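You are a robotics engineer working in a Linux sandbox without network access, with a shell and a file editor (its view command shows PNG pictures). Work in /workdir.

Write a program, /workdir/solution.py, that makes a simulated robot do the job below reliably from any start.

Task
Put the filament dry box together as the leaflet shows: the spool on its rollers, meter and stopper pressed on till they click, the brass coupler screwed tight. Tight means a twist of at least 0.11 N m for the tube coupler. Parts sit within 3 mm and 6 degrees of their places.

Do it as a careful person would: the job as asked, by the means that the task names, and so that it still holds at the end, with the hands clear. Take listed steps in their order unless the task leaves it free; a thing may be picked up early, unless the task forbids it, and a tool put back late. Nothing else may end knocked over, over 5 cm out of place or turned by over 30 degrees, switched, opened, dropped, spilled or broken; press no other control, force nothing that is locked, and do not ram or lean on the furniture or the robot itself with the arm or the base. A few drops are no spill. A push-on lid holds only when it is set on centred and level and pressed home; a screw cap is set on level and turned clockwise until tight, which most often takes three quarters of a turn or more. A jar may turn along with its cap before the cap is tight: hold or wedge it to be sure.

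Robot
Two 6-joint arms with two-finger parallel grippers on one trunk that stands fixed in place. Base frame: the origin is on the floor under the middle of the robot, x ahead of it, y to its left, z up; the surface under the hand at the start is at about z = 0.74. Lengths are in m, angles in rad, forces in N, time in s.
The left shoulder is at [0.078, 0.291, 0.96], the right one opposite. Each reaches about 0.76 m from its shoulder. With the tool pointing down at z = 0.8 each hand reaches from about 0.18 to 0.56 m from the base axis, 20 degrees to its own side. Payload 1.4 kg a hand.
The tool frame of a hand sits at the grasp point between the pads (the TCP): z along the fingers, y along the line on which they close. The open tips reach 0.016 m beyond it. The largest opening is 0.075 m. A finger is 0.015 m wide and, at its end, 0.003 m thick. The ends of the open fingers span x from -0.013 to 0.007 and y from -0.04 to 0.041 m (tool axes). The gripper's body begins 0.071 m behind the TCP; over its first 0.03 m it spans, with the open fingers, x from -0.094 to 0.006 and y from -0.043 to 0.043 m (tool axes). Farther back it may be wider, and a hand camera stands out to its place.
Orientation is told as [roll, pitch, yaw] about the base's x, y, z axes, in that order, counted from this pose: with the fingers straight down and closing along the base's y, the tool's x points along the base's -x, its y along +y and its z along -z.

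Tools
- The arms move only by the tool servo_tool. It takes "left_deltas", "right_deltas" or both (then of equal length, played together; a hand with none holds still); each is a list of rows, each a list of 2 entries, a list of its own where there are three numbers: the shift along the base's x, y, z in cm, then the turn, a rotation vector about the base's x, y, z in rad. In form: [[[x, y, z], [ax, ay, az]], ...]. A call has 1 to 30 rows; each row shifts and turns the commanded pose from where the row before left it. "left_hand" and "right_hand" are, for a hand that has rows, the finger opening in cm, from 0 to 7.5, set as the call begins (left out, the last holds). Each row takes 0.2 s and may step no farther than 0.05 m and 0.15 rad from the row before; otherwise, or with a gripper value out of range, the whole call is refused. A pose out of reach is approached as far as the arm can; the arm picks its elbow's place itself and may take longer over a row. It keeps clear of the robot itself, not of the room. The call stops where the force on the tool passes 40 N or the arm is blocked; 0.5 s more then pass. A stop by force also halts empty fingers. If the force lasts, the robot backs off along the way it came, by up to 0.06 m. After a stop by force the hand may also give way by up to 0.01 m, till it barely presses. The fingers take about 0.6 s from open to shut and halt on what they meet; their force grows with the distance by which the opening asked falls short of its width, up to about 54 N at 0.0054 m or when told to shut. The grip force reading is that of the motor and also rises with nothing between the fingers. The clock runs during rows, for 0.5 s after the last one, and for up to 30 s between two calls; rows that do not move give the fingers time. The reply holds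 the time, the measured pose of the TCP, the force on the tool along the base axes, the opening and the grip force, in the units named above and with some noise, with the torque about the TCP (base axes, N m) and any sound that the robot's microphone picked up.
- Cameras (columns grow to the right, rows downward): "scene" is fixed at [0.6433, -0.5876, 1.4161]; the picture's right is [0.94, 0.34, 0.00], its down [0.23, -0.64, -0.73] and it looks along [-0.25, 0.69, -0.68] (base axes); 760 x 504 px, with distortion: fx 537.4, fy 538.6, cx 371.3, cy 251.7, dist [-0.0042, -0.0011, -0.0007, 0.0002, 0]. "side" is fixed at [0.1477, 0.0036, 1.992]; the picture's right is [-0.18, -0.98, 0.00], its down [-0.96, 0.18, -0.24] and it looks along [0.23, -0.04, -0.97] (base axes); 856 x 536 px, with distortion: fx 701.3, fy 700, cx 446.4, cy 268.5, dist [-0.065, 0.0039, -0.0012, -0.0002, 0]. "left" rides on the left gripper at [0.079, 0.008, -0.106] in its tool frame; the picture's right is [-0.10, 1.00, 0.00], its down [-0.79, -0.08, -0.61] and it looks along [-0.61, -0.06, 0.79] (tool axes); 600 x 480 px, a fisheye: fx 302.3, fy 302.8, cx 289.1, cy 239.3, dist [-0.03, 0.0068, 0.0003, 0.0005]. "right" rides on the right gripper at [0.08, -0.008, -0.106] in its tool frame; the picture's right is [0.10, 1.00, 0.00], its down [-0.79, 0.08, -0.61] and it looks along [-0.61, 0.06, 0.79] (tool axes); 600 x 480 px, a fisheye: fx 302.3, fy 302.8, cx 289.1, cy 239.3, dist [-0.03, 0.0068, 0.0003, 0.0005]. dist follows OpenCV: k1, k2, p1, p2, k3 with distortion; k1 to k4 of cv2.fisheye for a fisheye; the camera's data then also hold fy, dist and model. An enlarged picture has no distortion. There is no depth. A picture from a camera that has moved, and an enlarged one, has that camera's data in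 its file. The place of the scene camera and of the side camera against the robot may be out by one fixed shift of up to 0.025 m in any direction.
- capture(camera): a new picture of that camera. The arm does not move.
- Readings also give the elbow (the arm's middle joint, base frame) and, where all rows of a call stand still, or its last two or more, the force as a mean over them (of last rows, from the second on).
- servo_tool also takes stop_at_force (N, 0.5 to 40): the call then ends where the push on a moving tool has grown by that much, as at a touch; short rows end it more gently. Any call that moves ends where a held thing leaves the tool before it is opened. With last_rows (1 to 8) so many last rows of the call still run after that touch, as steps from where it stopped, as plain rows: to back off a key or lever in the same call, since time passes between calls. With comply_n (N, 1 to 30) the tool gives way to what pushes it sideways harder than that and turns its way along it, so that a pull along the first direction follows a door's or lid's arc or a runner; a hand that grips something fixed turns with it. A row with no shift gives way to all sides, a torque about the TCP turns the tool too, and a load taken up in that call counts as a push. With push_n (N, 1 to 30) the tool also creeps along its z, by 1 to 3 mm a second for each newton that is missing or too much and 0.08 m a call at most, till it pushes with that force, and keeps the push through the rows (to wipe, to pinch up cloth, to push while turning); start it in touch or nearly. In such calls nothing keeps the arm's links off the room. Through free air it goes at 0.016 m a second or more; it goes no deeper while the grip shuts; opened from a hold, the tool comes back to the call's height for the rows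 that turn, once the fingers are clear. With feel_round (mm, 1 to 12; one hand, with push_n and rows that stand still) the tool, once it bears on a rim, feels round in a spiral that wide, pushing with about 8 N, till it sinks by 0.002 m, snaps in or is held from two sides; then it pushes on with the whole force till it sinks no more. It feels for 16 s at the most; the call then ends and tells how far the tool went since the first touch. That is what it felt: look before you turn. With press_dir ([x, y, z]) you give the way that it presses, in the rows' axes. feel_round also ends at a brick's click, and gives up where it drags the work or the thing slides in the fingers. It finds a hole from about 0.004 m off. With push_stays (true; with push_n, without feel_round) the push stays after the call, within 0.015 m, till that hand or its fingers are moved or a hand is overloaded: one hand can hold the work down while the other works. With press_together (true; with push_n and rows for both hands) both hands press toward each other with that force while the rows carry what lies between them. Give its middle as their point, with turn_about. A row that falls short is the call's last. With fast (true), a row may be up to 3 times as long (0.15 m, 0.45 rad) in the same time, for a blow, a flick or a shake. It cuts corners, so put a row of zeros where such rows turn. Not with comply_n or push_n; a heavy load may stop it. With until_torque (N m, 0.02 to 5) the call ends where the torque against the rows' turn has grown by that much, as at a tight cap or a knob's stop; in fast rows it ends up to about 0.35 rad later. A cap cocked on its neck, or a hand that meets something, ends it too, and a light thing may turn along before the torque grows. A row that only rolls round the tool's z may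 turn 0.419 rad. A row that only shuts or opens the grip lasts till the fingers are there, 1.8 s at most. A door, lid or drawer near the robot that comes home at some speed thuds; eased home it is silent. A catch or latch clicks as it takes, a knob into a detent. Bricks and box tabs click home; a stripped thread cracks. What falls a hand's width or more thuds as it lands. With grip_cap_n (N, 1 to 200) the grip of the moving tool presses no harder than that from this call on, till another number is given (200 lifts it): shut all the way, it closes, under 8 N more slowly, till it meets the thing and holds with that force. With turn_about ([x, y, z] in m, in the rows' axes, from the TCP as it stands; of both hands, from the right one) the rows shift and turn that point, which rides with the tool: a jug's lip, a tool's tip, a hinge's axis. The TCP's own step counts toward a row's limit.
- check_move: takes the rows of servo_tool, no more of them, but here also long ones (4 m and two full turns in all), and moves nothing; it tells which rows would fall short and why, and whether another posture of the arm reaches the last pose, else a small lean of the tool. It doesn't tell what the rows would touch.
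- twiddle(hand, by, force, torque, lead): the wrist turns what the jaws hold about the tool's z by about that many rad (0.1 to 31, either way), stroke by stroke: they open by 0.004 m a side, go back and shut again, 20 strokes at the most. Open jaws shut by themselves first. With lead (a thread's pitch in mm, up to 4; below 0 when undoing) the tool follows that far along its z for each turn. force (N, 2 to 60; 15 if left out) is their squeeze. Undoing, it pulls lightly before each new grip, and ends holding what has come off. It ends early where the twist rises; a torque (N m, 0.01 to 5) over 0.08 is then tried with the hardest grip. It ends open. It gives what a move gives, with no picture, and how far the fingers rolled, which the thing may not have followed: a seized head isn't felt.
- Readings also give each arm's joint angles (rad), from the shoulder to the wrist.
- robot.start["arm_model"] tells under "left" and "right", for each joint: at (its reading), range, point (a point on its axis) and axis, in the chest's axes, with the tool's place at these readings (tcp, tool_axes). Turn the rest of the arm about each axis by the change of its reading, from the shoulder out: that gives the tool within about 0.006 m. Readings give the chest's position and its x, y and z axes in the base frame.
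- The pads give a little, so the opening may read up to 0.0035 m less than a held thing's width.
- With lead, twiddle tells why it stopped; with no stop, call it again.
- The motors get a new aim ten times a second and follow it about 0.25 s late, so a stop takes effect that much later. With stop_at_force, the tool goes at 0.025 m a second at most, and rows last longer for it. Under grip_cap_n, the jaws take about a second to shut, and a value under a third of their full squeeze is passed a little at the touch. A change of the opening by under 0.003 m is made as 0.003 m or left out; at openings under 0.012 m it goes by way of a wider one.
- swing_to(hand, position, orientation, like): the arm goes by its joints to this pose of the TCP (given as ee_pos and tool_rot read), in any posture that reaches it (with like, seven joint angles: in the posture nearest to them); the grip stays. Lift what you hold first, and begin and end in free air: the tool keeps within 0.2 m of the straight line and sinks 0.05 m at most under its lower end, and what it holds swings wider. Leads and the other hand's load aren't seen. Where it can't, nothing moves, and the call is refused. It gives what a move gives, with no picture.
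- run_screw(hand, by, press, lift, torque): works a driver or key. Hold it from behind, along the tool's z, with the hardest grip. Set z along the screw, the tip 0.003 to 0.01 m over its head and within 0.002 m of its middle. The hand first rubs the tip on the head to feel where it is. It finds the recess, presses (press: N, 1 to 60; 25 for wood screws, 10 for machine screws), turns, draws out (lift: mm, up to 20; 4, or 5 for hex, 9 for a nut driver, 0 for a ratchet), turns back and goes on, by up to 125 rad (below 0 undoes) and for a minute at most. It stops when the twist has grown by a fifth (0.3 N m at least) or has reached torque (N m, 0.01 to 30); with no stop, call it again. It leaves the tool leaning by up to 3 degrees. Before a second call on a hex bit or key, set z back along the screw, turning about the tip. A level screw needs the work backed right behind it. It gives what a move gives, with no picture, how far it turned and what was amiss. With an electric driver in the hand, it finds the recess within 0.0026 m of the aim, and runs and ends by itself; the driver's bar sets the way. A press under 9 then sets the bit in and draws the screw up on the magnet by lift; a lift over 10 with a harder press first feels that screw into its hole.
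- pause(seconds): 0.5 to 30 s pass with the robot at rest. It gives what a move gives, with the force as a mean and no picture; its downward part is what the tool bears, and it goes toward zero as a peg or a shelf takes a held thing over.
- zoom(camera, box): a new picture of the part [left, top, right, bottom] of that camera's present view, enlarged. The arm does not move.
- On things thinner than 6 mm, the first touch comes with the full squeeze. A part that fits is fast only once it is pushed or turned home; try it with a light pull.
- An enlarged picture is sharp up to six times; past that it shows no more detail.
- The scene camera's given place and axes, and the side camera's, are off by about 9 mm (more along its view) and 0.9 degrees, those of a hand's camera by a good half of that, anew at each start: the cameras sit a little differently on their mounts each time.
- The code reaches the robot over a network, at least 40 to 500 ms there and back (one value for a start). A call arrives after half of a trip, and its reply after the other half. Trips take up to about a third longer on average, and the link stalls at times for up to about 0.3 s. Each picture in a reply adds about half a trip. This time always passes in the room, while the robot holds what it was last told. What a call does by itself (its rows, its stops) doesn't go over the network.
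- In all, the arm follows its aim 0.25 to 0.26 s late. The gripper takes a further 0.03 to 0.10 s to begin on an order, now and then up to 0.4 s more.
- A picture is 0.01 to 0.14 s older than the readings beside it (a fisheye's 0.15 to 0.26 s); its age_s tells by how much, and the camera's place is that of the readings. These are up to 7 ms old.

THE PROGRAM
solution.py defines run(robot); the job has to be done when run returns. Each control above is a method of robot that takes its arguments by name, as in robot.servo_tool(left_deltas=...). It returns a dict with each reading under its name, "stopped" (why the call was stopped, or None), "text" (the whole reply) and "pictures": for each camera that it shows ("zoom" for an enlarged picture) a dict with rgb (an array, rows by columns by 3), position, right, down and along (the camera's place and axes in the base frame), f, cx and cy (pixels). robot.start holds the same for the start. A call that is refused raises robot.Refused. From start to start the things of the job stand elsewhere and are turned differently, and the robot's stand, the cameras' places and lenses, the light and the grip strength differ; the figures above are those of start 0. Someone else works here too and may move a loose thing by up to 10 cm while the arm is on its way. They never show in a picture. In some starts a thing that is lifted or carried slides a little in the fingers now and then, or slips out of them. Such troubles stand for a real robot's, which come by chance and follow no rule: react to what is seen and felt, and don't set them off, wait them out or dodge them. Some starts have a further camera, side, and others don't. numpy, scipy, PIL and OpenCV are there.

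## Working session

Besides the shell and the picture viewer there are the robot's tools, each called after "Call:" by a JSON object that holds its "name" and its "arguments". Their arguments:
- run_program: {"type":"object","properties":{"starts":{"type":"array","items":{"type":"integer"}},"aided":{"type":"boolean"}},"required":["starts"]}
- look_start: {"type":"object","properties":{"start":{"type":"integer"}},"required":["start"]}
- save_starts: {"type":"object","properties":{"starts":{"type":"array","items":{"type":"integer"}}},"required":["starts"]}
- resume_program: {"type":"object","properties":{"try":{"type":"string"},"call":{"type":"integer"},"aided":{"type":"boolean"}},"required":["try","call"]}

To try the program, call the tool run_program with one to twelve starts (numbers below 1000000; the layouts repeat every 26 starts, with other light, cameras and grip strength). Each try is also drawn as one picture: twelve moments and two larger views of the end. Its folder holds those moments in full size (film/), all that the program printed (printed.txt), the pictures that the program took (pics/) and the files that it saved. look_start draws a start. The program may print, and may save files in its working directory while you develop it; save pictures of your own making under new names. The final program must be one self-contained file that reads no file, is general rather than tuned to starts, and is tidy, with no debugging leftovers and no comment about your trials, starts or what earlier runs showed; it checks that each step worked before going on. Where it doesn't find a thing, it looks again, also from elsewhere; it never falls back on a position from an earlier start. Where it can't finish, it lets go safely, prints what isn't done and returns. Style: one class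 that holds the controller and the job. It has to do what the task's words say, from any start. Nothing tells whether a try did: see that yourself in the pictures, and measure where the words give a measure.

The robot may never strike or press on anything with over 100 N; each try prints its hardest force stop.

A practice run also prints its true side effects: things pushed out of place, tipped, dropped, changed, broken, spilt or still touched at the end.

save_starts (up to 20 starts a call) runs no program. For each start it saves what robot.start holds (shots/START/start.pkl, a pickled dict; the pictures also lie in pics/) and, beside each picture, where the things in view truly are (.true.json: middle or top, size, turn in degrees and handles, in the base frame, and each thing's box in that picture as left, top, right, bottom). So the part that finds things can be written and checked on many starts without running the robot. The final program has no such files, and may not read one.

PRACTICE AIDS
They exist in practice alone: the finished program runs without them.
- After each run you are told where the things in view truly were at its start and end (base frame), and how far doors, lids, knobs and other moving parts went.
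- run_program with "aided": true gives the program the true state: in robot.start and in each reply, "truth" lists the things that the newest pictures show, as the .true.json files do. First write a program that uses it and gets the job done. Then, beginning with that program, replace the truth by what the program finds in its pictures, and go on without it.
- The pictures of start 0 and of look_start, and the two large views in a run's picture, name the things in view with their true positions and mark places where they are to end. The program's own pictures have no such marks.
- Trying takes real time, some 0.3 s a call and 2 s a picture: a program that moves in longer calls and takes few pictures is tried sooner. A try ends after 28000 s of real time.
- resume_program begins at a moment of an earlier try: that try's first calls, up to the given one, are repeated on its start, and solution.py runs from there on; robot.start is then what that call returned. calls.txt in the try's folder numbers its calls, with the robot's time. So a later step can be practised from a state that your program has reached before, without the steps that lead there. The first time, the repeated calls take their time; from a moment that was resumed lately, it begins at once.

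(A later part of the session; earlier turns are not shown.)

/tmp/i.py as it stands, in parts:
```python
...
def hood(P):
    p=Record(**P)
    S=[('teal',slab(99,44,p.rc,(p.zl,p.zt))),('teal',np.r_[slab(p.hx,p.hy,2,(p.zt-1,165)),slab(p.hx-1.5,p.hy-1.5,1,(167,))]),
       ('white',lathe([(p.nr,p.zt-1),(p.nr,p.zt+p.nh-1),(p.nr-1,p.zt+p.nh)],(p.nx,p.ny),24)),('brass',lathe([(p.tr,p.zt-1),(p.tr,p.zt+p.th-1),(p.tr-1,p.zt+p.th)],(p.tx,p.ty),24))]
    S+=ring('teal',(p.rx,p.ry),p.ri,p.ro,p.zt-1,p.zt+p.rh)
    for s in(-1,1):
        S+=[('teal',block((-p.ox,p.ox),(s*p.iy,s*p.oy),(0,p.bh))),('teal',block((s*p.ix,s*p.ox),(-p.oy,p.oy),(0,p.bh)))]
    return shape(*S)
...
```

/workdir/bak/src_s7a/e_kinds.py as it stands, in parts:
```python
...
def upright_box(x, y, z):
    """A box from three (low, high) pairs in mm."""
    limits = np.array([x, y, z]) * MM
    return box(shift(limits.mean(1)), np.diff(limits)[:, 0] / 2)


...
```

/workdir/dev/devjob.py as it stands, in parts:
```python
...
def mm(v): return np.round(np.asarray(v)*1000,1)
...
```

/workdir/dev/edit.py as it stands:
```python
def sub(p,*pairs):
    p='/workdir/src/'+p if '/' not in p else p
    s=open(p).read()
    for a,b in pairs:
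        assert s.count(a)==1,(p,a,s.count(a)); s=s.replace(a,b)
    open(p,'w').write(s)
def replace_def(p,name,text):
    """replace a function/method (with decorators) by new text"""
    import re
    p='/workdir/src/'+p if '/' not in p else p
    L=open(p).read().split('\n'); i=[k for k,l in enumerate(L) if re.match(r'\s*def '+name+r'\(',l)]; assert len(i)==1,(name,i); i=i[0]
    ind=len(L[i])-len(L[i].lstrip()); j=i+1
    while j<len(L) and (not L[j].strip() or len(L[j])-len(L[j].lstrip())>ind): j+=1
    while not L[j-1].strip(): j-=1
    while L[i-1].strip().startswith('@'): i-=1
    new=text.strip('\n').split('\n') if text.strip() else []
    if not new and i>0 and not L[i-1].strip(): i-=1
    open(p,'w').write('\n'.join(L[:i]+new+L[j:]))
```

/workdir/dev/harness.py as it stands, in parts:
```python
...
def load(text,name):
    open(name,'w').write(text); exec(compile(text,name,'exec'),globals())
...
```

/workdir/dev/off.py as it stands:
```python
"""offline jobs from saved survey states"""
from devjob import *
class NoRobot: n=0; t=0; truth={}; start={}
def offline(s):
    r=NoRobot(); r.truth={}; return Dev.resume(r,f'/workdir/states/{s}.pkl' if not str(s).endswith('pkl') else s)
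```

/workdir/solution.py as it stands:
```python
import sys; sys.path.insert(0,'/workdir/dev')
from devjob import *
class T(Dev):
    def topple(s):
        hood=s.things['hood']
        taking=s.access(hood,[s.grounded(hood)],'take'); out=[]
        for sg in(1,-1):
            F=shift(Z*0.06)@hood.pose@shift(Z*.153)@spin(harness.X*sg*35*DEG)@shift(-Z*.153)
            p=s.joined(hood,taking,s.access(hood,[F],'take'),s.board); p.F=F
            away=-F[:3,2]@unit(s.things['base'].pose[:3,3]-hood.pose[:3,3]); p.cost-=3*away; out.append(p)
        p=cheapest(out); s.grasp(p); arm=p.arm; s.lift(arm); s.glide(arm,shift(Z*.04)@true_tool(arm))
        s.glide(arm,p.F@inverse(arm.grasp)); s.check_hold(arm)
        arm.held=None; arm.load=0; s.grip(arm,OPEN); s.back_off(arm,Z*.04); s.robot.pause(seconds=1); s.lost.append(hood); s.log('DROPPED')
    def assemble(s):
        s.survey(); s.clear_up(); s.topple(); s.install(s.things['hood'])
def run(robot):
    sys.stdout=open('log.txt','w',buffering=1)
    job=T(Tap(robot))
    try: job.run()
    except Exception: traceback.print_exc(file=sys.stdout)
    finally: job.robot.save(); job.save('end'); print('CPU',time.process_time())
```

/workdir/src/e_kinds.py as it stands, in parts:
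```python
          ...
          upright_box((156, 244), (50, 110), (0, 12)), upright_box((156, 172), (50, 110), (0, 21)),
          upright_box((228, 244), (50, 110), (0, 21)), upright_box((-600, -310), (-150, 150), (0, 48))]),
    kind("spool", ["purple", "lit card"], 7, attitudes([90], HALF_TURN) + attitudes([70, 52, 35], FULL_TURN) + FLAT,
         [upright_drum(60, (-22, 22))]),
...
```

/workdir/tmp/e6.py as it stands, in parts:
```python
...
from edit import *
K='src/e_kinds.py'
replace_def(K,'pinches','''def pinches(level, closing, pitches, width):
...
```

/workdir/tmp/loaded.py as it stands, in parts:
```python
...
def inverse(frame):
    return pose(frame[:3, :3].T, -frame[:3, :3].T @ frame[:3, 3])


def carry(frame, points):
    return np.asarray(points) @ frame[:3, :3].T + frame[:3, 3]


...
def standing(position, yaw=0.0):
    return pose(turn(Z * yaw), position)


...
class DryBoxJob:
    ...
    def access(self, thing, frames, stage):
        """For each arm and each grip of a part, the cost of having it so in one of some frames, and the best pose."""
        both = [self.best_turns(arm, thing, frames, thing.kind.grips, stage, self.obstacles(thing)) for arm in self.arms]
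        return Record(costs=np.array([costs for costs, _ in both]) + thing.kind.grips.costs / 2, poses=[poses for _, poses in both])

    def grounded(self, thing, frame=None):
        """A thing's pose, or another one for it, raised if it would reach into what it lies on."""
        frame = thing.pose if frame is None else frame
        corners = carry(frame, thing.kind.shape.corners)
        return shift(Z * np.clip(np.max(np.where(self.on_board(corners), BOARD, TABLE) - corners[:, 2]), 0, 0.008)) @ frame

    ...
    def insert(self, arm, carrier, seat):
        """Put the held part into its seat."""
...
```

Call:
{"name": "run_program", "arguments": {"starts": [55,47,0,4], "aided": true}}

```text
start 55: the program ran to its end; ended at 462 s after 146 calls; force stops 0; side effects: none; picture: runs/035_start55/film.png
truly, at the start (base frame, m): roller base middle [0.506, 0.067, 0.76], turned 177.0 degrees; spool roller middle [0.375, -0.303, 0.753], turned -50.0 degrees; desiccant cartridge middle [0.431, -0.1, 0.775], turned 130.0 degrees; spool roller middle [0.352, -0.219, 0.758], turned 92.0 degrees; desiccant cartridge middle [0.363, 0.095, 0.775], turned -130.0 degrees; sample spool middle [0.441, -0.322, 0.791], turned 136.0 degrees; clear hood middle [0.474, 0.208, 0.829], turned -1.0 degrees; humidity meter middle [0.552, -0.052, 0.754], turned -154.0 degrees; outlet stopper middle [0.309, 0.048, 0.754], turned -5.0 degrees; tube coupler middle [0.397, 0.3, 0.752], turned 12.0 degrees; blue t-shirt middle [0.487, -0.501, 0.777], its own corners (two of the hem, then the upper outer ends) [[0.464, -0.53, 0.745], [0.474, -0.471, 0.745], [0.458, -0.412, 0.745], [0.534, -0.546, 0.745]], the middle of its top edge [0.501, -0.475, 0.804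], 19% lying open; shirt basket middle [0.48, -0.492, 0.77], turned -90.0 degrees; roller rest middle [0.369, -0.191, 0.752], turned -91.0 degrees; folded blue t-shirt middle [0.455, 0.445, 0.771], turned -89.0 degrees; folded blue t-shirt middle [0.465, 0.45, 0.75], turned -91.0 degrees; dry box kit board middle [0.447, 0.003, 0.743], turned -91.0 degrees
truly, at the end (base frame, m): roller base middle [0.506, 0.067, 0.76], turned 177.0 degrees; spool roller middle [0.375, -0.303, 0.753], turned -50.0 degrees; desiccant cartridge middle [0.431, -0.1, 0.775], turned 130.0 degrees; spool roller middle [0.352, -0.219, 0.758], turned 92.0 degrees; desiccant cartridge middle [0.272, 0.034, 0.753], turned 1.0 degrees; sample spool middle [0.441, -0.322, 0.791], turned 136.0 degrees; clear hood middle [0.478, 0.262, 0.79], turned 19.0 degrees; humidity meter middle [0.552, -0.052, 0.754], turned -154.0 degrees; outlet stopper middle [0.322, 0.05, 0.754], turned -1.0 degrees; tube coupler middle [0.395, 0.317, 0.749], turned 25.0 degrees; folded blue t-shirt middle [0.455, 0.446, 0.771], turned -88.0 degrees; folded blue t-shirt middle [0.465, 0.45, 0.75], turned -91.0 degrees; blue t-shirt middle [0.487, -0.501, 0.777], its own corners (two of the hem, then the upper outer ends) [[0.464, -0.53, 0.745], [0.474, -0.471, 0.745], [0.458, -0.412, 0.745], [0.534, -0.546, 0.745]], the middle of its top edge [0.501, -0.475, 0.804], 19% lying open; shirt basket middle [0.48, -0.492, 0.77], turned -90.0 degrees; roller rest middle [0.369, -0.191, 0.752], turned -91.0 degrees

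start 47: the program ran to its end; ended at 455 s after 148 calls; force stops 0; side effects: none; picture: runs/035_start47/film.png
truly, at the start (base frame, m): roller base middle [0.44, -0.1, 0.76], turned -90.0 degrees; spool roller middle [0.399, -0.392, 0.753], turned -137.0 degrees; desiccant cartridge middle [0.556, -0.291, 0.775], turned 9.0 degrees; spool roller middle [0.341, -0.395, 0.754], turned -15.0 degrees; desiccant cartridge middle [0.527, -0.128, 0.775], turned 83.0 degrees; sample spool middle [0.49, -0.3, 0.809], turned -90.0 degrees; clear hood middle [0.435, 0.105, 0.829], turned 0.0 degrees; humidity meter middle [0.271, -0.029, 0.754], turned 150.0 degrees; outlet stopper middle [0.246, 0.089, 0.748], turned -123.0 degrees; tube coupler middle [0.457, 0.034, 0.755], turned -18.0 degrees; roller rest middle [0.334, -0.295, 0.752], turned -90.0 degrees; dry box kit board middle [0.41, -0.1, 0.743], turned -90.0 degrees; spool cradle middle [0.49, -0.3, 0.753], turned -90.0 degrees; folded blue t-shirt middle [0.405, 0.345, 0.771], turned -89.0 degrees; folded blue t-shirt middle [0.415, 0.35, 0.75], turned -91.0 degrees; dry box leaflet middle [0.705, -0.175, 0.873], turned -89.0 degrees
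truly, at the end (base frame, m): roller base middle [0.44, -0.1, 0.76], turned -90.0 degrees; spool roller middle [0.399, -0.392, 0.753], turned -138.0 degrees; desiccant cartridge middle [0.556, -0.291, 0.775], turned 9.0 degrees; spool roller middle [0.343, -0.395, 0.753], turned -14.0 degrees; desiccant cartridge middle [0.527, -0.128, 0.775], turned 83.0 degrees; sample spool middle [0.49, -0.3, 0.809], turned -90.0 degrees; clear hood middle [0.441, -0.1, 0.837], turned 90.0 degrees; humidity meter middle [0.271, -0.029, 0.754], turned 150.0 degrees; outlet stopper middle [0.246, 0.089, 0.748], turned -123.0 degrees; tube coupler middle [0.457, 0.022, 0.755], turned -13.0 degrees; blue t-shirt middle [0.438, -0.599, 0.777], its own corners (two of the hem, then the upper outer ends) [[0.414, -0.628, 0.745], [0.425, -0.569, 0.745], [0.408, -0.51, 0.745], [0.484, -0.645, 0.745]], the middle of its top edge [0.452, -0.572, 0.804], 19% lying open; shirt basket middle [0.43, -0.59, 0.77], turned -90.0 degrees; folded blue t-shirt middle [0.405, 0.345, 0.771], turned -89.0 degrees; roller rest middle [0.334, -0.295, 0.752], turned -90.0 degrees; folded blue t-shirt middle [0.415, 0.35, 0.75], turned -91.0 degrees; spool cradle middle [0.49, -0.3, 0.753], turned -90.0 degrees

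start 0: the program ran to its end; ended at 578 s after 197 calls; force stops 0; side effects: none; picture: runs/035_start0/film.png
truly, at the start (base frame, m): roller base middle [0.49, -0.05, 0.76], turned -90.0 degrees; spool roller middle [0.379, -0.318, 0.756], turned -105.0 degrees; desiccant cartridge middle [0.601, -0.12, 0.775], turned -166.0 degrees; spool roller middle [0.384, -0.276, 0.759], turned -90.0 degrees; desiccant cartridge middle [0.413, 0.071, 0.775], turned -9.0 degrees; sample spool middle [0.54, -0.25, 0.809], turned -90.0 degrees; clear hood middle [0.485, 0.155, 0.829], turned 0.0 degrees; humidity meter middle [0.296, -0.262, 0.752], turned -25.0 degrees; outlet stopper middle [0.583, -0.058, 0.754], turned 7.0 degrees; tube coupler middle [0.363, -0.029, 0.755], turned -176.0 degrees; roller rest middle [0.384, -0.245, 0.752], turned -90.0 degrees; dry box kit board middle [0.46, -0.05, 0.743], turned -90.0 degrees; spool cradle middle [0.54, -0.25, 0.753], turned -90.0 degrees; folded blue t-shirt middle [0.455, 0.395, 0.771], turned -89.0 degrees; folded blue t-shirt middle [0.465, 0.399, 0.75], turned -91.0 degrees
truly, at the end (base frame, m): roller base middle [0.49, -0.05, 0.76], turned -90.0 degrees; spool roller middle [0.382, -0.308, 0.757], turned -105.0 degrees; desiccant cartridge middle [0.601, -0.12, 0.775], turned -166.0 degrees; spool roller middle [0.384, -0.276, 0.759], turned -90.0 degrees; desiccant cartridge middle [0.419, 0.088, 0.775], turned 8.0 degrees; sample spool middle [0.54, -0.25, 0.809], turned -90.0 degrees; clear hood middle [0.494, 0.237, 0.79], turned 0.0 degrees; humidity meter middle [0.296, -0.262, 0.752], turned -25.0 degrees; outlet stopper middle [0.342, -0.125, 0.754], turned -38.0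 degrees; tube coupler middle [0.363, -0.029, 0.755], turned -176.0 degrees; blue t-shirt middle [0.488, -0.549, 0.777], its own corners (two of the hem, then the upper outer ends) [[0.464, -0.578, 0.745], [0.475, -0.519, 0.745], [0.458, -0.46, 0.745], [0.534, -0.595, 0.745]], the middle of its top edge [0.502, -0.522, 0.804], 19% lying open; folded blue t-shirt middle [0.455, 0.396, 0.771], turned -89.0 degrees; shirt basket middle [0.48, -0.54, 0.77], turned -90.0 degrees; folded blue t-shirt middle [0.465, 0.399, 0.75], turned -91.0 degrees; roller rest middle [0.384, -0.245, 0.752], turned -90.0 degrees; spool cradle middle [0.54, -0.25, 0.753], turned -90.0 degrees

start 4: the program ran to its end; ended at 516 s after 160 calls; force stops 0; side effects: none; picture: runs/035_start4/film.png
truly, at the start (base frame, m): roller base middle [0.486, 0.018, 0.76], turned -88.0 degrees; spool roller middle [0.472, -0.156, 0.756], turned -2.0 degrees; desiccant cartridge middle [0.583, -0.021, 0.775], turned -13.0 degrees; spool roller middle [0.445, -0.277, 0.753], turned 67.0 degrees; desiccant cartridge middle [0.33, 0.023, 0.775], turned -37.0 degrees; sample spool middle [0.542, -0.181, 0.809], turned -88.0 degrees; clear hood middle [0.475, 0.223, 0.829], turned 2.0 degrees; humidity meter middle [0.322, 0.285, 0.754], turned 134.0 degrees; outlet stopper middle [0.314, 0.135, 0.754], turned -88.0 degrees; tube coupler middle [0.385, 0.116, 0.755], turned 35.0 degrees; roller rest middle [0.386, -0.18, 0.752], turned -88.0 degrees; dry box kit board middle [0.456, 0.017, 0.743], turned -88.0 degrees; spool cradle middle [0.542, -0.181, 0.753], turned -88.0 degrees; folded blue t-shirt middle [0.455, 0.445, 0.771], turned -89.0 degrees; folded blue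 t-shirt middle [0.465, 0.45, 0.75], turned -91.0 degrees
truly, at the end (base frame, m): roller base middle [0.486, 0.018, 0.76], turned -88.0 degrees; spool roller middle [0.472, -0.156, 0.757], turned -2.0 degrees; desiccant cartridge middle [0.583, -0.021, 0.775], turned -13.0 degrees; spool roller middle [0.445, -0.277, 0.753], turned 67.0 degrees; desiccant cartridge middle [0.33, 0.023, 0.775], turned -37.0 degrees; sample spool middle [0.542, -0.181, 0.809], turned -88.0 degrees; clear hood middle [0.439, 0.259, 0.79], turned 6.0 degrees; humidity meter middle [0.311, 0.284, 0.754], turned 130.0 degrees; outlet stopper middle [0.314, 0.135, 0.754], turned -88.0 degrees; tube coupler middle [0.385, 0.116, 0.755], turned 35.0 degrees; folded blue t-shirt middle [0.455, 0.445, 0.771], turned -89.0 degrees; folded blue t-shirt middle [0.465, 0.45, 0.75], turned -91.0 degrees; blue t-shirt middle [0.488, -0.499, 0.777], its own corners (two of the hem, then the upper outer ends) [[0.464, -0.528, 0.745], [0.475, -0.469, 0.745], [0.458, -0.41, 0.745], [0.534, -0.545, 0.745]], the middle of its top edge [0.502, -0.472, 0.804], 19% lying open; shirt basket middle [0.48, -0.49, 0.77], turned -90.0 degrees; roller rest middle [0.386, -0.18, 0.752], turned -88.0 degrees
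```

```bash
cd /workdir && cp -r src bak/src_035; for s in 55 47 0 4; do echo == $s; sed -n '/DROPPED/,$p' runs/035_start$s/log.txt | grep -v "settle\|^    cand" | cut -c1-190 | head -28; done
```

```text
== 55
[55 175s] DROPPED
[55 175s] FIND hood [457.4 130.2 829.1]
[63 187s]   found [465.9 269.8 787.7] z-axis [-0.35, 0.94, 0.0] [([0.478, 0.262, 0.79], 90)]
Trying again: the hood can't be grasped as it seems to lie.
[63 187s] FIND hood [495.1 191.7 787.4]
[71 216s]   found [465.2 270.  787.3] z-axis [-0.35, 0.94, 0.01] [([0.478, 0.262, 0.79], 90)]
Trying again: the hood can't be grasped as it seems to lie.
[71 216s] FIND hood [494.4 191.9 786.8]
[79 239s]   found [464.9 269.  789.4] z-axis [-0.35, 0.94, 0.0] [([0.478, 0.262, 0.79], 90)]
Trying again: the hood can't be grasped as it seems to lie.
[79 239s] FIND hood [494.1 190.9 789.3]
[87 266s]   found [464.8 269.5 787.3] z-axis [-0.35, 0.94, 0.01] [([0.478, 0.262, 0.79], 90)]
Trying again: the hood can't be grasped as it seems to lie.
[87 266s] FIND hood [494.1 191.4 786.8]
[95 289s]   found [465.5 271.3 791.6] z-axis [-0.35, 0.94, -0.0] [([0.478, 0.262, 0.79], 90)]
Trying again: the hood can't be grasped as it seems to lie.
[95 289s] FIND hood [494.7 193.2 791.9]
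[103 312s]   ORIENT hood by 180 now 90 [90]
[103 312s]   found [465.5 269.8 788.9] z-axis [-0.35, 0.94, -0.0] [([0.478, 0.262, 0.79], 90)]
Trying again: the hood can't be grasped as it seems to lie.
[103 312s] FIND hood [494.8 191.7 789.2]
[111 335s]   found [465.8 268.9 787.5] z-axis [-0.35, 0.94, 0.0] [([0.478, 0.262, 0.79], 90)]
Trying again: the hood can't be grasped as it seems to lie.
[111 335s] FIND hood [495.  190.8 787.3]
[128 389s]   found [465.8 269.7 785.8] z-axis [-0.35, 0.94, 0.0] [([0.478, 0.262, 0.79], 90)]
Trying again: the hood can't be grasped as it seems to lie.
[128 389s] FIND hood [494.7 191.5 785.4]
[137 420s]   found [465.2 269.4 788.9] z-axis [-0.35, 0.94, 0.0] [([0.478, 0.262, 0.79], 90)]
== 47
[56 190s] DROPPED
[56 190s] FIND hood [428.   16.4 825.7]
[75 252s]   found [406.2 119.2 788.1] z-axis [-0.01, 1.0, -0.0] [([0.412, 0.124, 0.79], 90)]
[75 252s] TAKE hood left cost 4.04 width 44 tilt 45 to board
[79 277s]   refit hood sup 0.41 seen 0.39 moved [ -2.3   0.7   1.9 -13.8   1.6   0.8]
[79 277s]   ORIENT hood by 180 now 91 [90]
Trying again: the hood lies otherwise than it seemed.
[79 277s] TAKE hood left cost 4.06 width 44 tilt 46 to board
[81 287s]   refit hood sup 0.54 seen 0.37 moved [-0.5  0.4 -7.2 56.3 -1.3 -8.7]
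[84 292s]   refit hood sup 0.49 seen 0.24 moved [ -0.5  -0.6   1.9 -16.2   4.8   5.3]
[87 298s]   hold open 43.9 sup 0.56 seen 0.23 moved [ -3.6  -0.3  -3.8  -0.1 -38.2   2.4]
[90 313s]   hold open 43.9 sup 0.60 seen 0.24 moved [-0.4  0.  -0.5 -1.  -5.2  0.4]
[93 321s]   lower: off [-1.7 -1.7 -0.5] F [0.7 2.2 4.7] 2 steps
[97 327s]   refit hood sup 0.53 seen 0.37 moved [0.2 2.3 0.4 0.8 7.2 6.1]
[97 327s] TAKE hood right cost 0.87 width 44 tilt 29 to base
[101 344s]   refit hood sup 0.48 seen 0.75 moved [ 2.4  0.5 -2.8 15.8 -1.6  4. ]
[105 351s]   refit hood sup 0.44 seen 0.69 moved [ 1.1  0.3 -0.   1.8 -0.2  2.9]
[113 366s]   hold open 43.9 sup 0.48 seen 0.71 moved [-0.5  0.9 -0.  -4.  -1.   6.4]
[115 374s]   hold open 43.9 sup 0.42 seen 0.71 moved [-0.  -0.1  0.1  0.4  0.2 -0.3]
[116 374s]   refit base sup 0.23 seen 0.17 moved [ 2.1  1.   1.2  0.8 -6.2  1. ]
[118 382s]   hold open 43.9 sup 0.41 seen 0.71 moved [-0.  -0.   0.  -0.1 -0.1 -0.2]
[119 382s]   refit base sup 0.26 seen 0.17 moved [ 0.1 -0.   0.1  0.3 -0.1 -2.2]
[121 390s]   hold open 43.9 sup 0.42 seen 0.71 moved [-0.  -0.   0.  -0.2 -0.1 -0.1]
[122 390s]   refit base sup 0.27 seen 0.20 moved [ 0.2  0.2  0.4 -0.3  0.2  0.5]
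[124 398s]   hold open 43.9 sup 0.41 seen 0.71 moved [ 0.  -0.  -0.   0.2  0.  -0.1]
[125 398s]   refit base sup 0.21 seen 0.24 moved [-0.8 -0.3 -0.9  0.1  0.1 -0.8]
[127 405s]   hold open 43.9 sup 0.43 seen 0.71 moved [ 0.  -0.  -0.  -0.1 -0.  -0.3]
[128 405s]   refit base sup 0.21 seen 0.25 moved [ 0.6  0.1  0.5  0.1 -0.1 -0.1]
== 0
[54 160s] DROPPED
[54 160s] FIND hood [477.5  70.2 828.8]
[62 172s]   found [488.4 232.6 790.8] z-axis [0.01, 1.0, -0.02] [([0.494, 0.237, 0.79], 91)]
[62 172s] TAKE stopper right cost 1.66 width 17 tilt 30 to board
[65 198s]   refit stopper sup 0.57 seen 0.68 moved [ -1.2   2.6   1.8   5.7 -14.   -2.6]
[68 202s]   refit stopper sup 0.53 seen 0.67 moved [ 0.2 -0.5  0.1 -1.5  1.4 -1.5]
[71 207s]   hold open 16.0 sup 0.53 seen 0.51 moved [-0.   0.1 -0.3  5.6 -0.9 -7.5]
[73 214s]   hold open 16.0 sup 0.59 seen 0.51 moved [ 0.  -0.  -0.   1.6 -0.3 -2.3]
[76 220s]   lower: off [1.5 1.1 0.5] F [-1.3 -0.1  7.5] 2 steps
[80 224s]   refit stopper sup 0.71 seen 0.68 moved [ 0.1  0.2  1.5 -3.9 -0.2 -1.4]
Trying again: the hood can't be grasped as it seems to lie.
[80 224s] FIND hood [487.4 149.2 792.2]
[91 252s]   found [488.6 233.8 788.3] z-axis [0.01, 1.0, -0.01] [([0.494, 0.237, 0.79], 91)]
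Trying again: the hood can't be grasped as it seems to lie.
[91 252s] FIND hood [487.5 150.4 789.4]
[134 384s]   found [487.7 234.1 792.5] z-axis [0.01, 1.0, -0.01] [([0.494, 0.237, 0.79], 91)]
Trying again: the hood can't be grasped as it seems to lie.
[134 384s] FIND hood [486.5 150.7 793.7]
[144 420s]   found [488.3 232.6 791.8] z-axis [0.02, 1.0, -0.02] [([0.494, 0.237, 0.79], 91)]
Trying again: the hood can't be grasped as it seems to lie.
[144 420s] FIND hood [487.  149.2 793.1]
[152 440s]   found [489.2 232.9 790.3] z-axis [0.01, 1.0, -0.01] [([0.494, 0.237, 0.79], 91)]
Trying again: the hood can't be grasped as it seems to lie.
[152 440s] FIND hood [488.3 149.5 791.5]
[160 459s]   found [488.8 232.6 791.1] z-axis [0.01, 1.0, -0.02] [([0.494, 0.237, 0.79], 91)]
Trying again: the hood can't be grasped as it seems to lie.
[160 459s] FIND hood [487.8 149.2 792.5]
[168 480s]   found [487.8 233.4 790.2] z-axis [0.01, 1.0, -0.02] [([0.494, 0.237, 0.79], 91)]
== 4
[54 165s] DROPPED
[54 165s] FIND hood [465.  137.5 831.4]
[72 212s]   found [427.7 258.4 788.9] z-axis [-0.11, 0.99, -0.0] [([0.439, 0.259, 0.79], 90)]
Trying again: the hood can't be grasped as it seems to lie.
[72 212s] FIND hood [437.3 175.5 789.1]
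[82 249s]   found [428.1 258.  787.8] z-axis [-0.12, 0.99, -0.0] [([0.439, 0.259, 0.79], 90)]
Trying again: the hood can't be grasped as it seems to lie.
[82 249s] FIND hood [438.  175.2 788.1]
[90 275s]   found [428.1 259.6 791.9] z-axis [-0.11, 0.99, -0.01] [([0.439, 0.259, 0.79], 90)]
Trying again: the hood can't be grasped as it seems to lie.
[90 275s] FIND hood [437.5 176.7 792.7]
[98 303s]   found [428.3 259.2 787. ] z-axis [-0.11, 0.99, -0.01] [([0.439, 0.259, 0.79], 90)]
Trying again: the hood can't be grasped as it seems to lie.
[98 303s] FIND hood [437.6 176.3 787.5]
[115 356s]   found [427.6 259.4 790.5] z-axis [-0.12, 0.99, -0.0] [([0.439, 0.259, 0.79], 90)]
Trying again: the hood can't be grasped as it seems to lie.
[115 356s] FIND hood [437.3 176.5 790.9]
[126 396s]   found [428.  258.3 787.8] z-axis [-0.12, 0.99, -0.0] [([0.439, 0.259, 0.79], 90)]
Trying again: the hood can't be grasped as it seems to lie.
[126 396s] FIND hood [437.7 175.5 788.2]
[134 422s]   found [428.1 257.7 788. ] z-axis [-0.11, 0.99, -0.0] [([0.439, 0.259, 0.79], 90)]
Trying again: the hood can't be grasped as it seems to lie.
[134 422s] FIND hood [437.7 174.8 788.4]
[142 448s]   found [428.3 258.5 787.4] z-axis [-0.12, 0.99, -0.01] [([0.439, 0.259, 0.79], 90)]
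Trying again: the hood can't be grasped as it seems to lie.
[142 448s] FIND hood [437.9 175.6 787.9]
[150 471s]   found [428.2 259.2 786. ] z-axis [-0.12, 0.99, -0.0] [([0.439, 0.259, 0.79], 90)]
Trying again: the hood can't be grasped as it seems to lie.
```

```bash
cd /workdir && cat > tmp/t_top5.py <<'E'
import sys; sys.path[:0]=['/workdir/dev','/workdir/tmp']
from off import *
for s in (55,0,4):
    job=offline(f'/workdir/runs/035_start{s}/state_end.pkl'); hood=job.things['hood']; job.lost=[]; job.unseen=[]
    print(s,'handle in board frame',mm(carry(inverse(job.board.pose)@hood.pose,Z*.153)),[len(a.mishaps) for a in job.arms])
    for cut in (0,1):
        B=KINDS['board']; keep=B.solids
        if cut: B.solids=keep[:-1]
        t=job.access(hood,[job.grounded(hood)],'take'); c=t.costs.reshape(2,4,-1)[:,:2]; print(cut,[(a,g,-50+5*k,round(c[a,g,k],1)) for a,g,k in np.argwhere(np.isfinite(c)).tolist()])
        B.solids=keep
import json,glob
for n in range(0,26,3):
    T={t['name']:t for f in glob.glob(f'/workdir/shots/{n}/pics/*.true.json')+glob.glob(f'/workdir/shots/{n}/*.true.json') for t in (lambda j: j if isinstance(j,list) else j.get('things',j.get('truth')))(json.load(open(f))) if 'folded' not in t['name'] or t['centre'][2]>.76}
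    b,f=T.get('dry box kit board'),T.get('folded blue t-shirt')
    if b and f: print(n,mm(carry(inverse(standing(b['centre'],b['yaw']*DEG)),f['centre'])),f['size'],f['yaw']-b['yaw'],f.get('foot_top_z'))
E
python3 tmp/t_top5.py; sed -n '/^def hand_balls/,/^def /p' src/d_arms.py
```

```text
55 handle in board frame [-323.3   13.5   48.8] [0, 0]
0 []
1 [(0, 0, 30, np.float64(2.8)), (0, 0, 35, np.float64(1.7)), (0, 0, 40, np.float64(0.8)), (0, 0, 45, np.float64(0.6)), (0, 0, 50, np.float64(0.5)), (0, 1, -50, np.float64(0.5)), (0, 1, -45, np.float64(0.6)), (0, 1, -40, np.float64(0.8)), (0, 1, -35, np.float64(2.2))]
0 handle in board frame [-358.7   32.3   49.2] [0, 0]
0 []
1 [(0, 0, 50, np.float64(1.4)), (0, 1, -50, np.float64(0.5)), (0, 1, -45, np.float64(0.8))]
4 handle in board frame [-311.6  -12.1   48.8] [0, 0]
0 []
1 [(0, 0, 45, np.float64(1.2)), (0, 0, 50, np.float64(0.5)), (0, 1, -50, np.float64(0.5)), (0, 1, -45, np.float64(0.6)), (0, 1, -40, np.float64(0.8)), (0, 1, -35, np.float64(2.4))]
0 [-445.   -5.   28.] [0.189, 0.229, 0.021] 1.0 [0.761, 0.782]
3 [-442.1    0.3   28. ] [0.189, 0.229, 0.021] 2.0 [0.761, 0.782]
6 [-447.  -21.   28.] [0.189, 0.229, 0.021] 1.0 [0.761, 0.782]
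9 [-445.   -5.   28.] [0.189, 0.229, 0.021] 1.0 [0.761, 0.782]
12 [-438.9  -11.7   28. ] [0.189, 0.229, 0.021] 2.0 [0.761, 0.782]
15 [-445.   -5.   28.] [0.189, 0.229, 0.021] 1.0 [0.761, 0.782]
18 [-429.1   -5.    28. ] [0.189, 0.229, 0.021] 3.0 [0.761, 0.782]
21 [-445.   -5.   28.] [0.189, 0.229, 0.021] 1.0 [0.761, 0.782]
24 [-441.     6.7   28. ] [0.189, 0.229, 0.021] 0.0 [0.761, 0.782]
def hand_balls(opening):
    """Balls (x, y, z, radius) in the tool frame that fill the hand; the farther from the tips, the more padded."""
    balls = [(90, 0, -132, 30)] + [(x, 0, -122, 14) for x in (0, 20, 40, 60)] + [(-44, 0, z, 38) for z in (-105, -135, -165)]
    balls += [(x, y, -76, 18) for x in (-84, -57, -31, -4) for y in (-40, -13, 13, 40)]
    for z, back, thickness, count in ((14.5, -5.5, 3, 3), (9, -10, 4, 4), (2, -17, 5, 4), (-6, -24, 7, 4), (-16, -34, 10, 4),
                                      (-28, -53, 15, 4), (-40, -78, 21, 5), (-55, -97, 29, 5)):
        radius = thickness / 2
        balls += [(x, side * (opening / 2 / MM + radius), z, radius + max(0, -z) / 20)
                  for x in np.linspace(back + radius, 6.5 - radius, count) for side in (-1, 1)]
    return np.array(balls) * MM


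def arm_clearance(arm, joints, balls, solids):
```

```bash
cd /workdir && python3 - <<'E'
import sys; sys.path.insert(0,'dev')
from edit import sub
sub('src/e_kinds.py',('''upright_box((228, 244), (50, 110), (0, 21)), upright_box((-600, -310), (-150, 150), (0, 48))]),''',
'''upright_box((228, 244), (50, 110), (0, 21)),
          upright_box((-580, -315), (-135, 135), (0, 36))]),      # the folded shirts beside it, less what they give'''))
E
python3 tmp/t_top5.py | head -9; sed -i 's/p.cost-=3\*away/p.cost-=3*away*(-1 if s.things["base"].pose[1,3]<-0.09 else 1)/' solution.py
```

```text
55 handle in board frame [-323.3   13.5   48.8] [0, 0]
0 [(0, 0, 40, np.float64(0.8)), (0, 0, 45, np.float64(0.6)), (0, 0, 50, np.float64(0.5))]
1 [(0, 0, 30, np.float64(2.8)), (0, 0, 35, np.float64(1.7)), (0, 0, 40, np.float64(0.8)), (0, 0, 45, np.float64(0.6)), (0, 0, 50, np.float64(0.5)), (0, 1, -50, np.float64(0.5)), (0, 1, -45, np.float64(0.6)), (0, 1, -40, np.float64(0.8)), (0, 1, -35, np.float64(2.2))]
0 handle in board frame [-358.7   32.3   49.2] [0, 0]
0 [(0, 0, 50, np.float64(1.4))]
1 [(0, 0, 50, np.float64(1.4)), (0, 1, -50, np.float64(0.5)), (0, 1, -45, np.float64(0.8))]
4 handle in board frame [-311.6  -12.1   48.8] [0, 0]
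0 [(0, 0, 45, np.float64(1.2)), (0, 0, 50, np.float64(0.5))]
1 [(0, 0, 45, np.float64(1.2)), (0, 0, 50, np.float64(0.5)), (0, 1, -50, np.float64(0.5)), (0, 1, -45, np.float64(0.6)), (0, 1, -40, np.float64(0.8)), (0, 1, -35, np.float64(2.4))]
```

Call:
{"name": "run_program", "arguments": {"starts": [55,47,0,4], "aided": true}}

```text
start 55: the program ran to its end; ended at 504 s after 151 calls; force stops 0; side effects: dry stopper on the floor; picture: runs/036_start55/film.png
truly, at the start (base frame, m): roller base middle [0.506, 0.067, 0.76], turned 177.0 degrees; spool roller middle [0.375, -0.303, 0.753], turned -50.0 degrees; desiccant cartridge middle [0.431, -0.1, 0.775], turned 130.0 degrees; spool roller middle [0.352, -0.219, 0.758], turned 92.0 degrees; desiccant cartridge middle [0.363, 0.095, 0.775], turned -130.0 degrees; sample spool middle [0.441, -0.322, 0.791], turned 136.0 degrees; clear hood middle [0.474, 0.208, 0.829], turned -1.0 degrees; humidity meter middle [0.552, -0.052, 0.754], turned -154.0 degrees; outlet stopper middle [0.309, 0.048, 0.754], turned -5.0 degrees; tube coupler middle [0.397, 0.3, 0.752], turned 12.0 degrees; blue t-shirt middle [0.487, -0.501, 0.777], its own corners (two of the hem, then the upper outer ends) [[0.464, -0.53, 0.745], [0.474, -0.471, 0.745], [0.458, -0.412, 0.745], [0.534, -0.546, 0.745]], the middle of its top edge [0.501, -0.475, 0.804], 19% lying open; shirt basket middle [0.48, -0.492, 0.77], turned -90.0 degrees; roller rest middle [0.369, -0.191, 0.752], turned -91.0 degrees; folded blue t-shirt middle [0.455, 0.445, 0.771], turned -89.0 degrees; folded blue t-shirt middle [0.465, 0.45, 0.75], turned -91.0 degrees; dry box kit board middle [0.447, 0.003, 0.743], turned -91.0 degrees
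truly, at the end (base frame, m): roller base middle [0.506, 0.066, 0.76], turned 177.0 degrees; spool roller middle [0.375, -0.303, 0.753], turned -50.0 degrees; desiccant cartridge middle [0.43, -0.099, 0.775], turned 130.0 degrees; spool roller middle [0.352, -0.219, 0.758], turned 92.0 degrees; desiccant cartridge middle [0.343, 0.067, 0.757], turned 101.0 degrees; sample spool middle [0.441, -0.322, 0.791], turned 136.0 degrees; clear hood middle [0.495, 0.147, 0.808], turned 1.0 degrees; humidity meter middle [0.552, -0.052, 0.754], turned -154.0 degrees; outlet stopper middle [0.535, -0.073, 0.009], turned -148.0 degrees; tube coupler middle [0.397, 0.301, 0.752], turned 12.0 degrees; folded blue t-shirt middle [0.455, 0.445, 0.771], turned -89.0 degrees; folded blue t-shirt middle [0.465, 0.45, 0.75], turned -91.0 degrees; blue t-shirt middle [0.487, -0.501, 0.777], its own corners (two of the hem, then the upper outer ends) [[0.464, -0.53, 0.745], [0.474, -0.471, 0.745], [0.458, -0.412, 0.745], [0.534, -0.546, 0.745]], the middle of its top edge [0.501, -0.475, 0.804], 19% lying open; shirt basket middle [0.48, -0.492, 0.77], turned -90.0 degrees; roller rest middle [0.369, -0.19, 0.752], turned -91.0 degrees

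start 47: the program ran to its end; ended at 634 s after 143 calls; force stops 0; side effects: none; picture: runs/036_start47/film.png
truly, at the start (base frame, m): roller base middle [0.44, -0.1, 0.76], turned -90.0 degrees; spool roller middle [0.399, -0.392, 0.753], turned -137.0 degrees; desiccant cartridge middle [0.556, -0.291, 0.775], turned 9.0 degrees; spool roller middle [0.341, -0.395, 0.754], turned -15.0 degrees; desiccant cartridge middle [0.527, -0.128, 0.775], turned 83.0 degrees; sample spool middle [0.49, -0.3, 0.809], turned -90.0 degrees; clear hood middle [0.435, 0.105, 0.829], turned 0.0 degrees; humidity meter middle [0.271, -0.029, 0.754], turned 150.0 degrees; outlet stopper middle [0.246, 0.089, 0.748], turned -123.0 degrees; tube coupler middle [0.457, 0.034, 0.755], turned -18.0 degrees; roller rest middle [0.334, -0.295, 0.752], turned -90.0 degrees; dry box kit board middle [0.41, -0.1, 0.743], turned -90.0 degrees; spool cradle middle [0.49, -0.3, 0.753], turned -90.0 degrees; folded blue t-shirt middle [0.405, 0.345, 0.771], turned -89.0 degrees; folded blue t-shirt middle [0.415, 0.35, 0.75], turned -91.0 degrees; dry box leaflet middle [0.705, -0.175, 0.873], turned -89.0 degrees
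truly, at the end (base frame, m): roller base middle [0.44, -0.1, 0.76], turned -90.0 degrees; spool roller middle [0.399, -0.392, 0.753], turned -138.0 degrees; desiccant cartridge middle [0.556, -0.291, 0.775], turned 9.0 degrees; spool roller middle [0.342, -0.395, 0.753], turned -14.0 degrees; desiccant cartridge middle [0.527, -0.128, 0.775], turned 83.0 degrees; sample spool middle [0.49, -0.3, 0.809], turned -90.0 degrees; clear hood middle [0.405, 0.099, 0.8], turned 1.0 degrees; humidity meter middle [0.271, -0.029, 0.754], turned 150.0 degrees; outlet stopper middle [0.246, 0.089, 0.748], turned -123.0 degrees; tube coupler middle [0.458, 0.032, 0.755], turned -20.0 degrees; blue t-shirt middle [0.438, -0.599, 0.777], its own corners (two of the hem, then the upper outer ends) [[0.414, -0.628, 0.745], [0.425, -0.569, 0.745], [0.408, -0.51, 0.745], [0.484, -0.645, 0.745]], the middle of its top edge [0.452, -0.572, 0.804], 19% lying open; shirt basket middle [0.43, -0.59, 0.77], turned -90.0 degrees; folded blue t-shirt middle [0.405, 0.345, 0.771], turned -89.0 degrees; folded blue t-shirt middle [0.415, 0.35, 0.75], turned -91.0 degrees; roller rest middle [0.334, -0.295, 0.752], turned -90.0 degrees; spool cradle middle [0.49, -0.3, 0.753], turned -90.0 degrees

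start 0: the program ran to its end; ended at 403 s after 159 calls; force stops 0; side effects: none; picture: runs/036_start0/film.png
truly, at the start (base frame, m): roller base middle [0.49, -0.05, 0.76], turned -90.0 degrees; spool roller middle [0.379, -0.318, 0.756], turned -105.0 degrees; desiccant cartridge middle [0.601, -0.12, 0.775], turned -166.0 degrees; spool roller middle [0.384, -0.276, 0.759], turned -90.0 degrees; desiccant cartridge middle [0.413, 0.071, 0.775], turned -9.0 degrees; sample spool middle [0.54, -0.25, 0.809], turned -90.0 degrees; clear hood middle [0.485, 0.155, 0.829], turned 0.0 degrees; humidity meter middle [0.296, -0.262, 0.752], turned -25.0 degrees; outlet stopper middle [0.583, -0.058, 0.754], turned 7.0 degrees; tube coupler middle [0.363, -0.029, 0.755], turned -176.0 degrees; roller rest middle [0.384, -0.245, 0.752], turned -90.0 degrees; dry box kit board middle [0.46, -0.05, 0.743], turned -90.0 degrees; spool cradle middle [0.54, -0.25, 0.753], turned -90.0 degrees; folded blue t-shirt middle [0.455, 0.395, 0.771], turned -89.0 degrees; folded blue t-shirt middle [0.465, 0.399, 0.75], turned -91.0 degrees
truly, at the end (base frame, m): roller base middle [0.493, -0.048, 0.76], turned -91.0 degrees; spool roller middle [0.382, -0.308, 0.757], turned -105.0 degrees; desiccant cartridge middle [0.601, -0.12, 0.775], turned -166.0 degrees; spool roller middle [0.384, -0.276, 0.759], turned -90.0 degrees; desiccant cartridge middle [0.415, 0.072, 0.775], turned 14.0 degrees; sample spool middle [0.54, -0.25, 0.809], turned -90.0 degrees; clear hood middle [0.494, -0.047, 0.837], turned 89.0 degrees; humidity meter middle [0.296, -0.262, 0.752], turned -25.0 degrees; outlet stopper middle [0.329, 0.04, 0.754], turned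 88.0 degrees; tube coupler middle [0.363, -0.029, 0.755], turned -176.0 degrees; blue t-shirt middle [0.488, -0.549, 0.777], its own corners (two of the hem, then the upper outer ends) [[0.464, -0.578, 0.745], [0.475, -0.519, 0.745], [0.458, -0.46, 0.745], [0.534, -0.595, 0.745]], the middle of its top edge [0.502, -0.522, 0.804], 19% lying open; shirt basket middle [0.48, -0.54, 0.77], turned -90.0 degrees; folded blue t-shirt middle [0.455, 0.395, 0.771], turned -89.0 degrees; folded blue t-shirt middle [0.465, 0.399, 0.75], turned -91.0 degrees; roller rest middle [0.384, -0.245, 0.752], turned -90.0 degrees; spool cradle middle [0.54, -0.25, 0.753], turned -90.0 degrees

start 4: the program ran to its end; ended at 657 s after 256 calls; force stops 0; side effects: none; picture: runs/036_start4/film.png
truly, at the start (base frame, m): roller base middle [0.486, 0.018, 0.76], turned -88.0 degrees; spool roller middle [0.472, -0.156, 0.756], turned -2.0 degrees; desiccant cartridge middle [0.583, -0.021, 0.775], turned -13.0 degrees; spool roller middle [0.445, -0.277, 0.753], turned 67.0 degrees; desiccant cartridge middle [0.33, 0.023, 0.775], turned -37.0 degrees; sample spool middle [0.542, -0.181, 0.809], turned -88.0 degrees; clear hood middle [0.475, 0.223, 0.829], turned 2.0 degrees; humidity meter middle [0.322, 0.285, 0.754], turned 134.0 degrees; outlet stopper middle [0.314, 0.135, 0.754], turned -88.0 degrees; tube coupler middle [0.385, 0.116, 0.755], turned 35.0 degrees; roller rest middle [0.386, -0.18, 0.752], turned -88.0 degrees; dry box kit board middle [0.456, 0.017, 0.743], turned -88.0 degrees; spool cradle middle [0.542, -0.181, 0.753], turned -88.0 degrees; folded blue t-shirt middle [0.455, 0.445, 0.771], turned -89.0 degrees; folded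 blue t-shirt middle [0.465, 0.45, 0.75], turned -91.0 degrees
truly, at the end (base frame, m): roller base middle [0.483, 0.01, 0.76], turned -89.0 degrees; spool roller middle [0.472, -0.156, 0.757], turned -2.0 degrees; desiccant cartridge middle [0.583, -0.022, 0.775], turned -13.0 degrees; spool roller middle [0.445, -0.277, 0.753], turned 67.0 degrees; desiccant cartridge middle [0.33, 0.023, 0.775], turned -37.0 degrees; sample spool middle [0.542, -0.181, 0.809], turned -88.0 degrees; clear hood middle [0.482, 0.009, 0.837], turned 91.0 degrees; humidity meter middle [0.322, 0.285, 0.754], turned 134.0 degrees; outlet stopper middle [0.314, 0.134, 0.754], turned -88.0 degrees; tube coupler middle [0.382, 0.114, 0.755], turned 36.0 degrees; folded blue t-shirt middle [0.455, 0.445, 0.771], turned -89.0 degrees; folded blue t-shirt middle [0.465, 0.45, 0.75], turned -91.0 degrees; blue t-shirt middle [0.488, -0.499, 0.777], its own corners (two of the hem, then the upper outer ends) [[0.464, -0.528, 0.745], [0.475, -0.469, 0.745], [0.458, -0.41, 0.745], [0.534, -0.545, 0.745]], the middle of its top edge [0.502, -0.472, 0.804], 19% lying open; shirt basket middle [0.48, -0.49, 0.77], turned -90.0 degrees; roller rest middle [0.386, -0.181, 0.752], turned -88.0 degrees
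```

```bash
cd /workdir && cp -r src bak/src_036; for s in 55 47; do echo == $s; sed -n '/DROPPED/,$p' runs/036_start$s/log.txt | grep -v "settle\|^    cand" | cut -c1-170 | head -22; done;  for s in 0 4; do echo == $s; sed -n '/DROPPED/,$p' runs/036_start$s/log.txt | grep "TAKE\|FIND\|found\|Trying\|!!\|MOVED\|entered\|PLACED" | cut -c1-150 | head -28; done
```

```text
== 55
[63 202s] DROPPED
[63 202s] FIND hood [460.4 128.4 830.4]
[71 221s]   found [484.6 155.5 807.8] z-axis [-0.05, 0.94, -0.35] [([0.495, 0.147, 0.808], 110)]
[71 221s] TAKE coupler left cost 3.26 width 22 tilt 19 to board
[73 256s]   refit coupler sup 0.23 seen 0.70 moved [  2.4   3.5  -3.1   1.4  25.9 -11.8]
[73 256s]   ORIENT coupler by 116 now 16 [18]
Trying again: the coupler lies otherwise than it seemed.
Trying again: the hood can't be grasped as it seems to lie.
[73 256s] FIND hood [488.5  77.5 836.9]
[81 278s]   found [466.8 153.8 806. ] z-axis [-0.05, 0.93, -0.35] [([0.495, 0.147, 0.808], 110)]
Trying again: the hood can't be grasped as it seems to lie.
[81 278s] FIND hood [470.7  75.8 835.3]
[89 301s]   found [483.8 155.2 807.3] z-axis [-0.05, 0.93, -0.35] [([0.495, 0.147, 0.808], 110)]
Trying again: the hood can't be grasped as it seems to lie.
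[89 301s] FIND hood [488.1  77.3 836.7]
[107 364s]   found [484.2 154.5 807.9] z-axis [-0.05, 0.94, -0.33] [([0.495, 0.147, 0.808], 110)]
Trying again: the hood can't be grasped as it seems to lie.
[107 364s] FIND hood [488.3  76.  835.8]
[117 398s]   found [484.  155.7 808.1] z-axis [-0.05, 0.94, -0.35] [([0.495, 0.147, 0.808], 110)]
Trying again: the hood can't be grasped as it seems to lie.
[117 398s] FIND hood [487.9  77.6 837. ]
[125 417s]   found [484.8 155.2 807. ] z-axis [-0.05, 0.94, -0.34] [([0.495, 0.147, 0.808], 110)]
== 47
[60 193s] DROPPED
[60 193s] FIND hood [428.1 190.8 829.8]
[68 207s]   found [398.1  94.9 798. ] z-axis [0.01, -0.99, 0.14] [([0.405, 0.099, 0.8], 83)]
Trying again: the hood can't be grasped as it seems to lie.
[68 207s] FIND hood [397.2 177.5 786.6]
[77 258s]   found [398.   95.8 797.8] z-axis [0.01, -0.99, 0.13] [([0.405, 0.099, 0.8], 83)]
Trying again: the hood can't be grasped as it seems to lie.
[77 258s] FIND hood [397.  178.5 786.8]
[85 302s]   found [397.8  96.2 797.8] z-axis [0.01, -0.99, 0.14] [([0.405, 0.099, 0.8], 83)]
Trying again: the hood can't be grasped as it seems to lie.
[85 302s] FIND hood [397.1 178.8 786.3]
[93 348s]   found [398.8  96.  799.1] z-axis [0.01, -0.99, 0.13] [([0.405, 0.099, 0.8], 83)]
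Trying again: the hood can't be grasped as it seems to lie.
[93 348s] FIND hood [397.8 178.6 787.9]
[101 387s]   found [397.6  97.3 799.3] z-axis [0.01, -0.99, 0.13] [([0.405, 0.099, 0.8], 83)]
Trying again: the hood can't be grasped as it seems to lie.
[101 387s] FIND hood [396.5 180.  788.6]
[109 430s]   found [397.1  96.6 799.1] z-axis [0.01, -0.99, 0.14] [([0.405, 0.099, 0.8], 83)]
Trying again: the hood can't be grasped as it seems to lie.
[109 430s] FIND hood [396.1 179.2 787.7]
[117 470s]   found [397.8  95.5 795.8] z-axis [0.01, -0.99, 0.14] [([0.405, 0.099, 0.8], 83)]
Trying again: the hood can't be grasped as it seems to lie.
== 0
[53 158s] FIND hood [475.8  69.4 827.8]
[61 172s]   found [449.7 188.5 790.3] z-axis [-0.14, 0.99, -0.0] [([0.456, 0.192, 0.79], 90)]
[61 172s] TAKE stopper right cost 1.65 width 17 tilt 31 to board
[84 232s] TAKE hood left cost 4.65 width 44 tilt 45 to board
Trying again: the hood lies otherwise than it seemed.
[88 252s] TAKE hood left cost 4.67 width 44 tilt 46 to board
[110 301s] TAKE hood right cost 1.41 width 44 tilt 45 to base
[153 383s]   entered True [1.2 0.7] 0.7deg [([-1.0, -0.0, 92.5], 180.0, 1)]
[157 392s] PLACED hood [([-1.0, 1.0, 91.5], 180.0, 0)]
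== 4
[56 166s] FIND hood [467.8 138.  828.7]
[99 303s]   found [503.7 254.4 787. ] z-axis [-0.01, 1.0, 0.0] [([0.514, 0.253, 0.79], 90)]
[99 303s] TAKE hood left cost 4.54 width 44 tilt 40 to board
Trying again: the hood lies otherwise than it seemed.
[103 330s] TAKE hood left cost 4.68 width 44 tilt 41 to board
[127 383s]   MOVED base to [486.  11. 760.] from [[486.0, 18.0, 760.0]]
Trying again: the hood is not where it was.
[129 386s] FIND hood [482.6 240.9 727.7]
[137 401s]   found [488.5 207.4 787.4] z-axis [-0.05, 1.0, -0.0] [([0.499, 0.207, 0.79], 90)]
[137 401s] TAKE hood left cost 4.20 width 44 tilt 45 to board
[157 451s] TAKE hood left cost 1.04 width 44 tilt 40 to base
Trying again: the base is not where it was.
[175 490s]   entered False [  2.7 133. ] 2.4deg [([-8.0, -0.9, 223.5], 178.0, 1)]
[184 515s] FIND base [478.1  18.  744.6]
[192 530s]   found [475.7   9.7 760.9] z-axis [0.0, -0.0, 1.0] [([0.486, 0.011, 0.76], 0)]
[192 530s] TAKE hood left cost 1.01 width 44 tilt 41 to base
[228 603s]   entered False [ 3.5 21.3] 0.7deg [([5.9, -3.1, 113.5], 179.0, 0)]
[250 640s]   entered True [3.  0.9] 1.0deg [([1.0, -1.0, 92.5], 180.0, 0)]
[254 647s] PLACED hood [([1.0, -1.0, 91.5], 180.0, 0)]
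```

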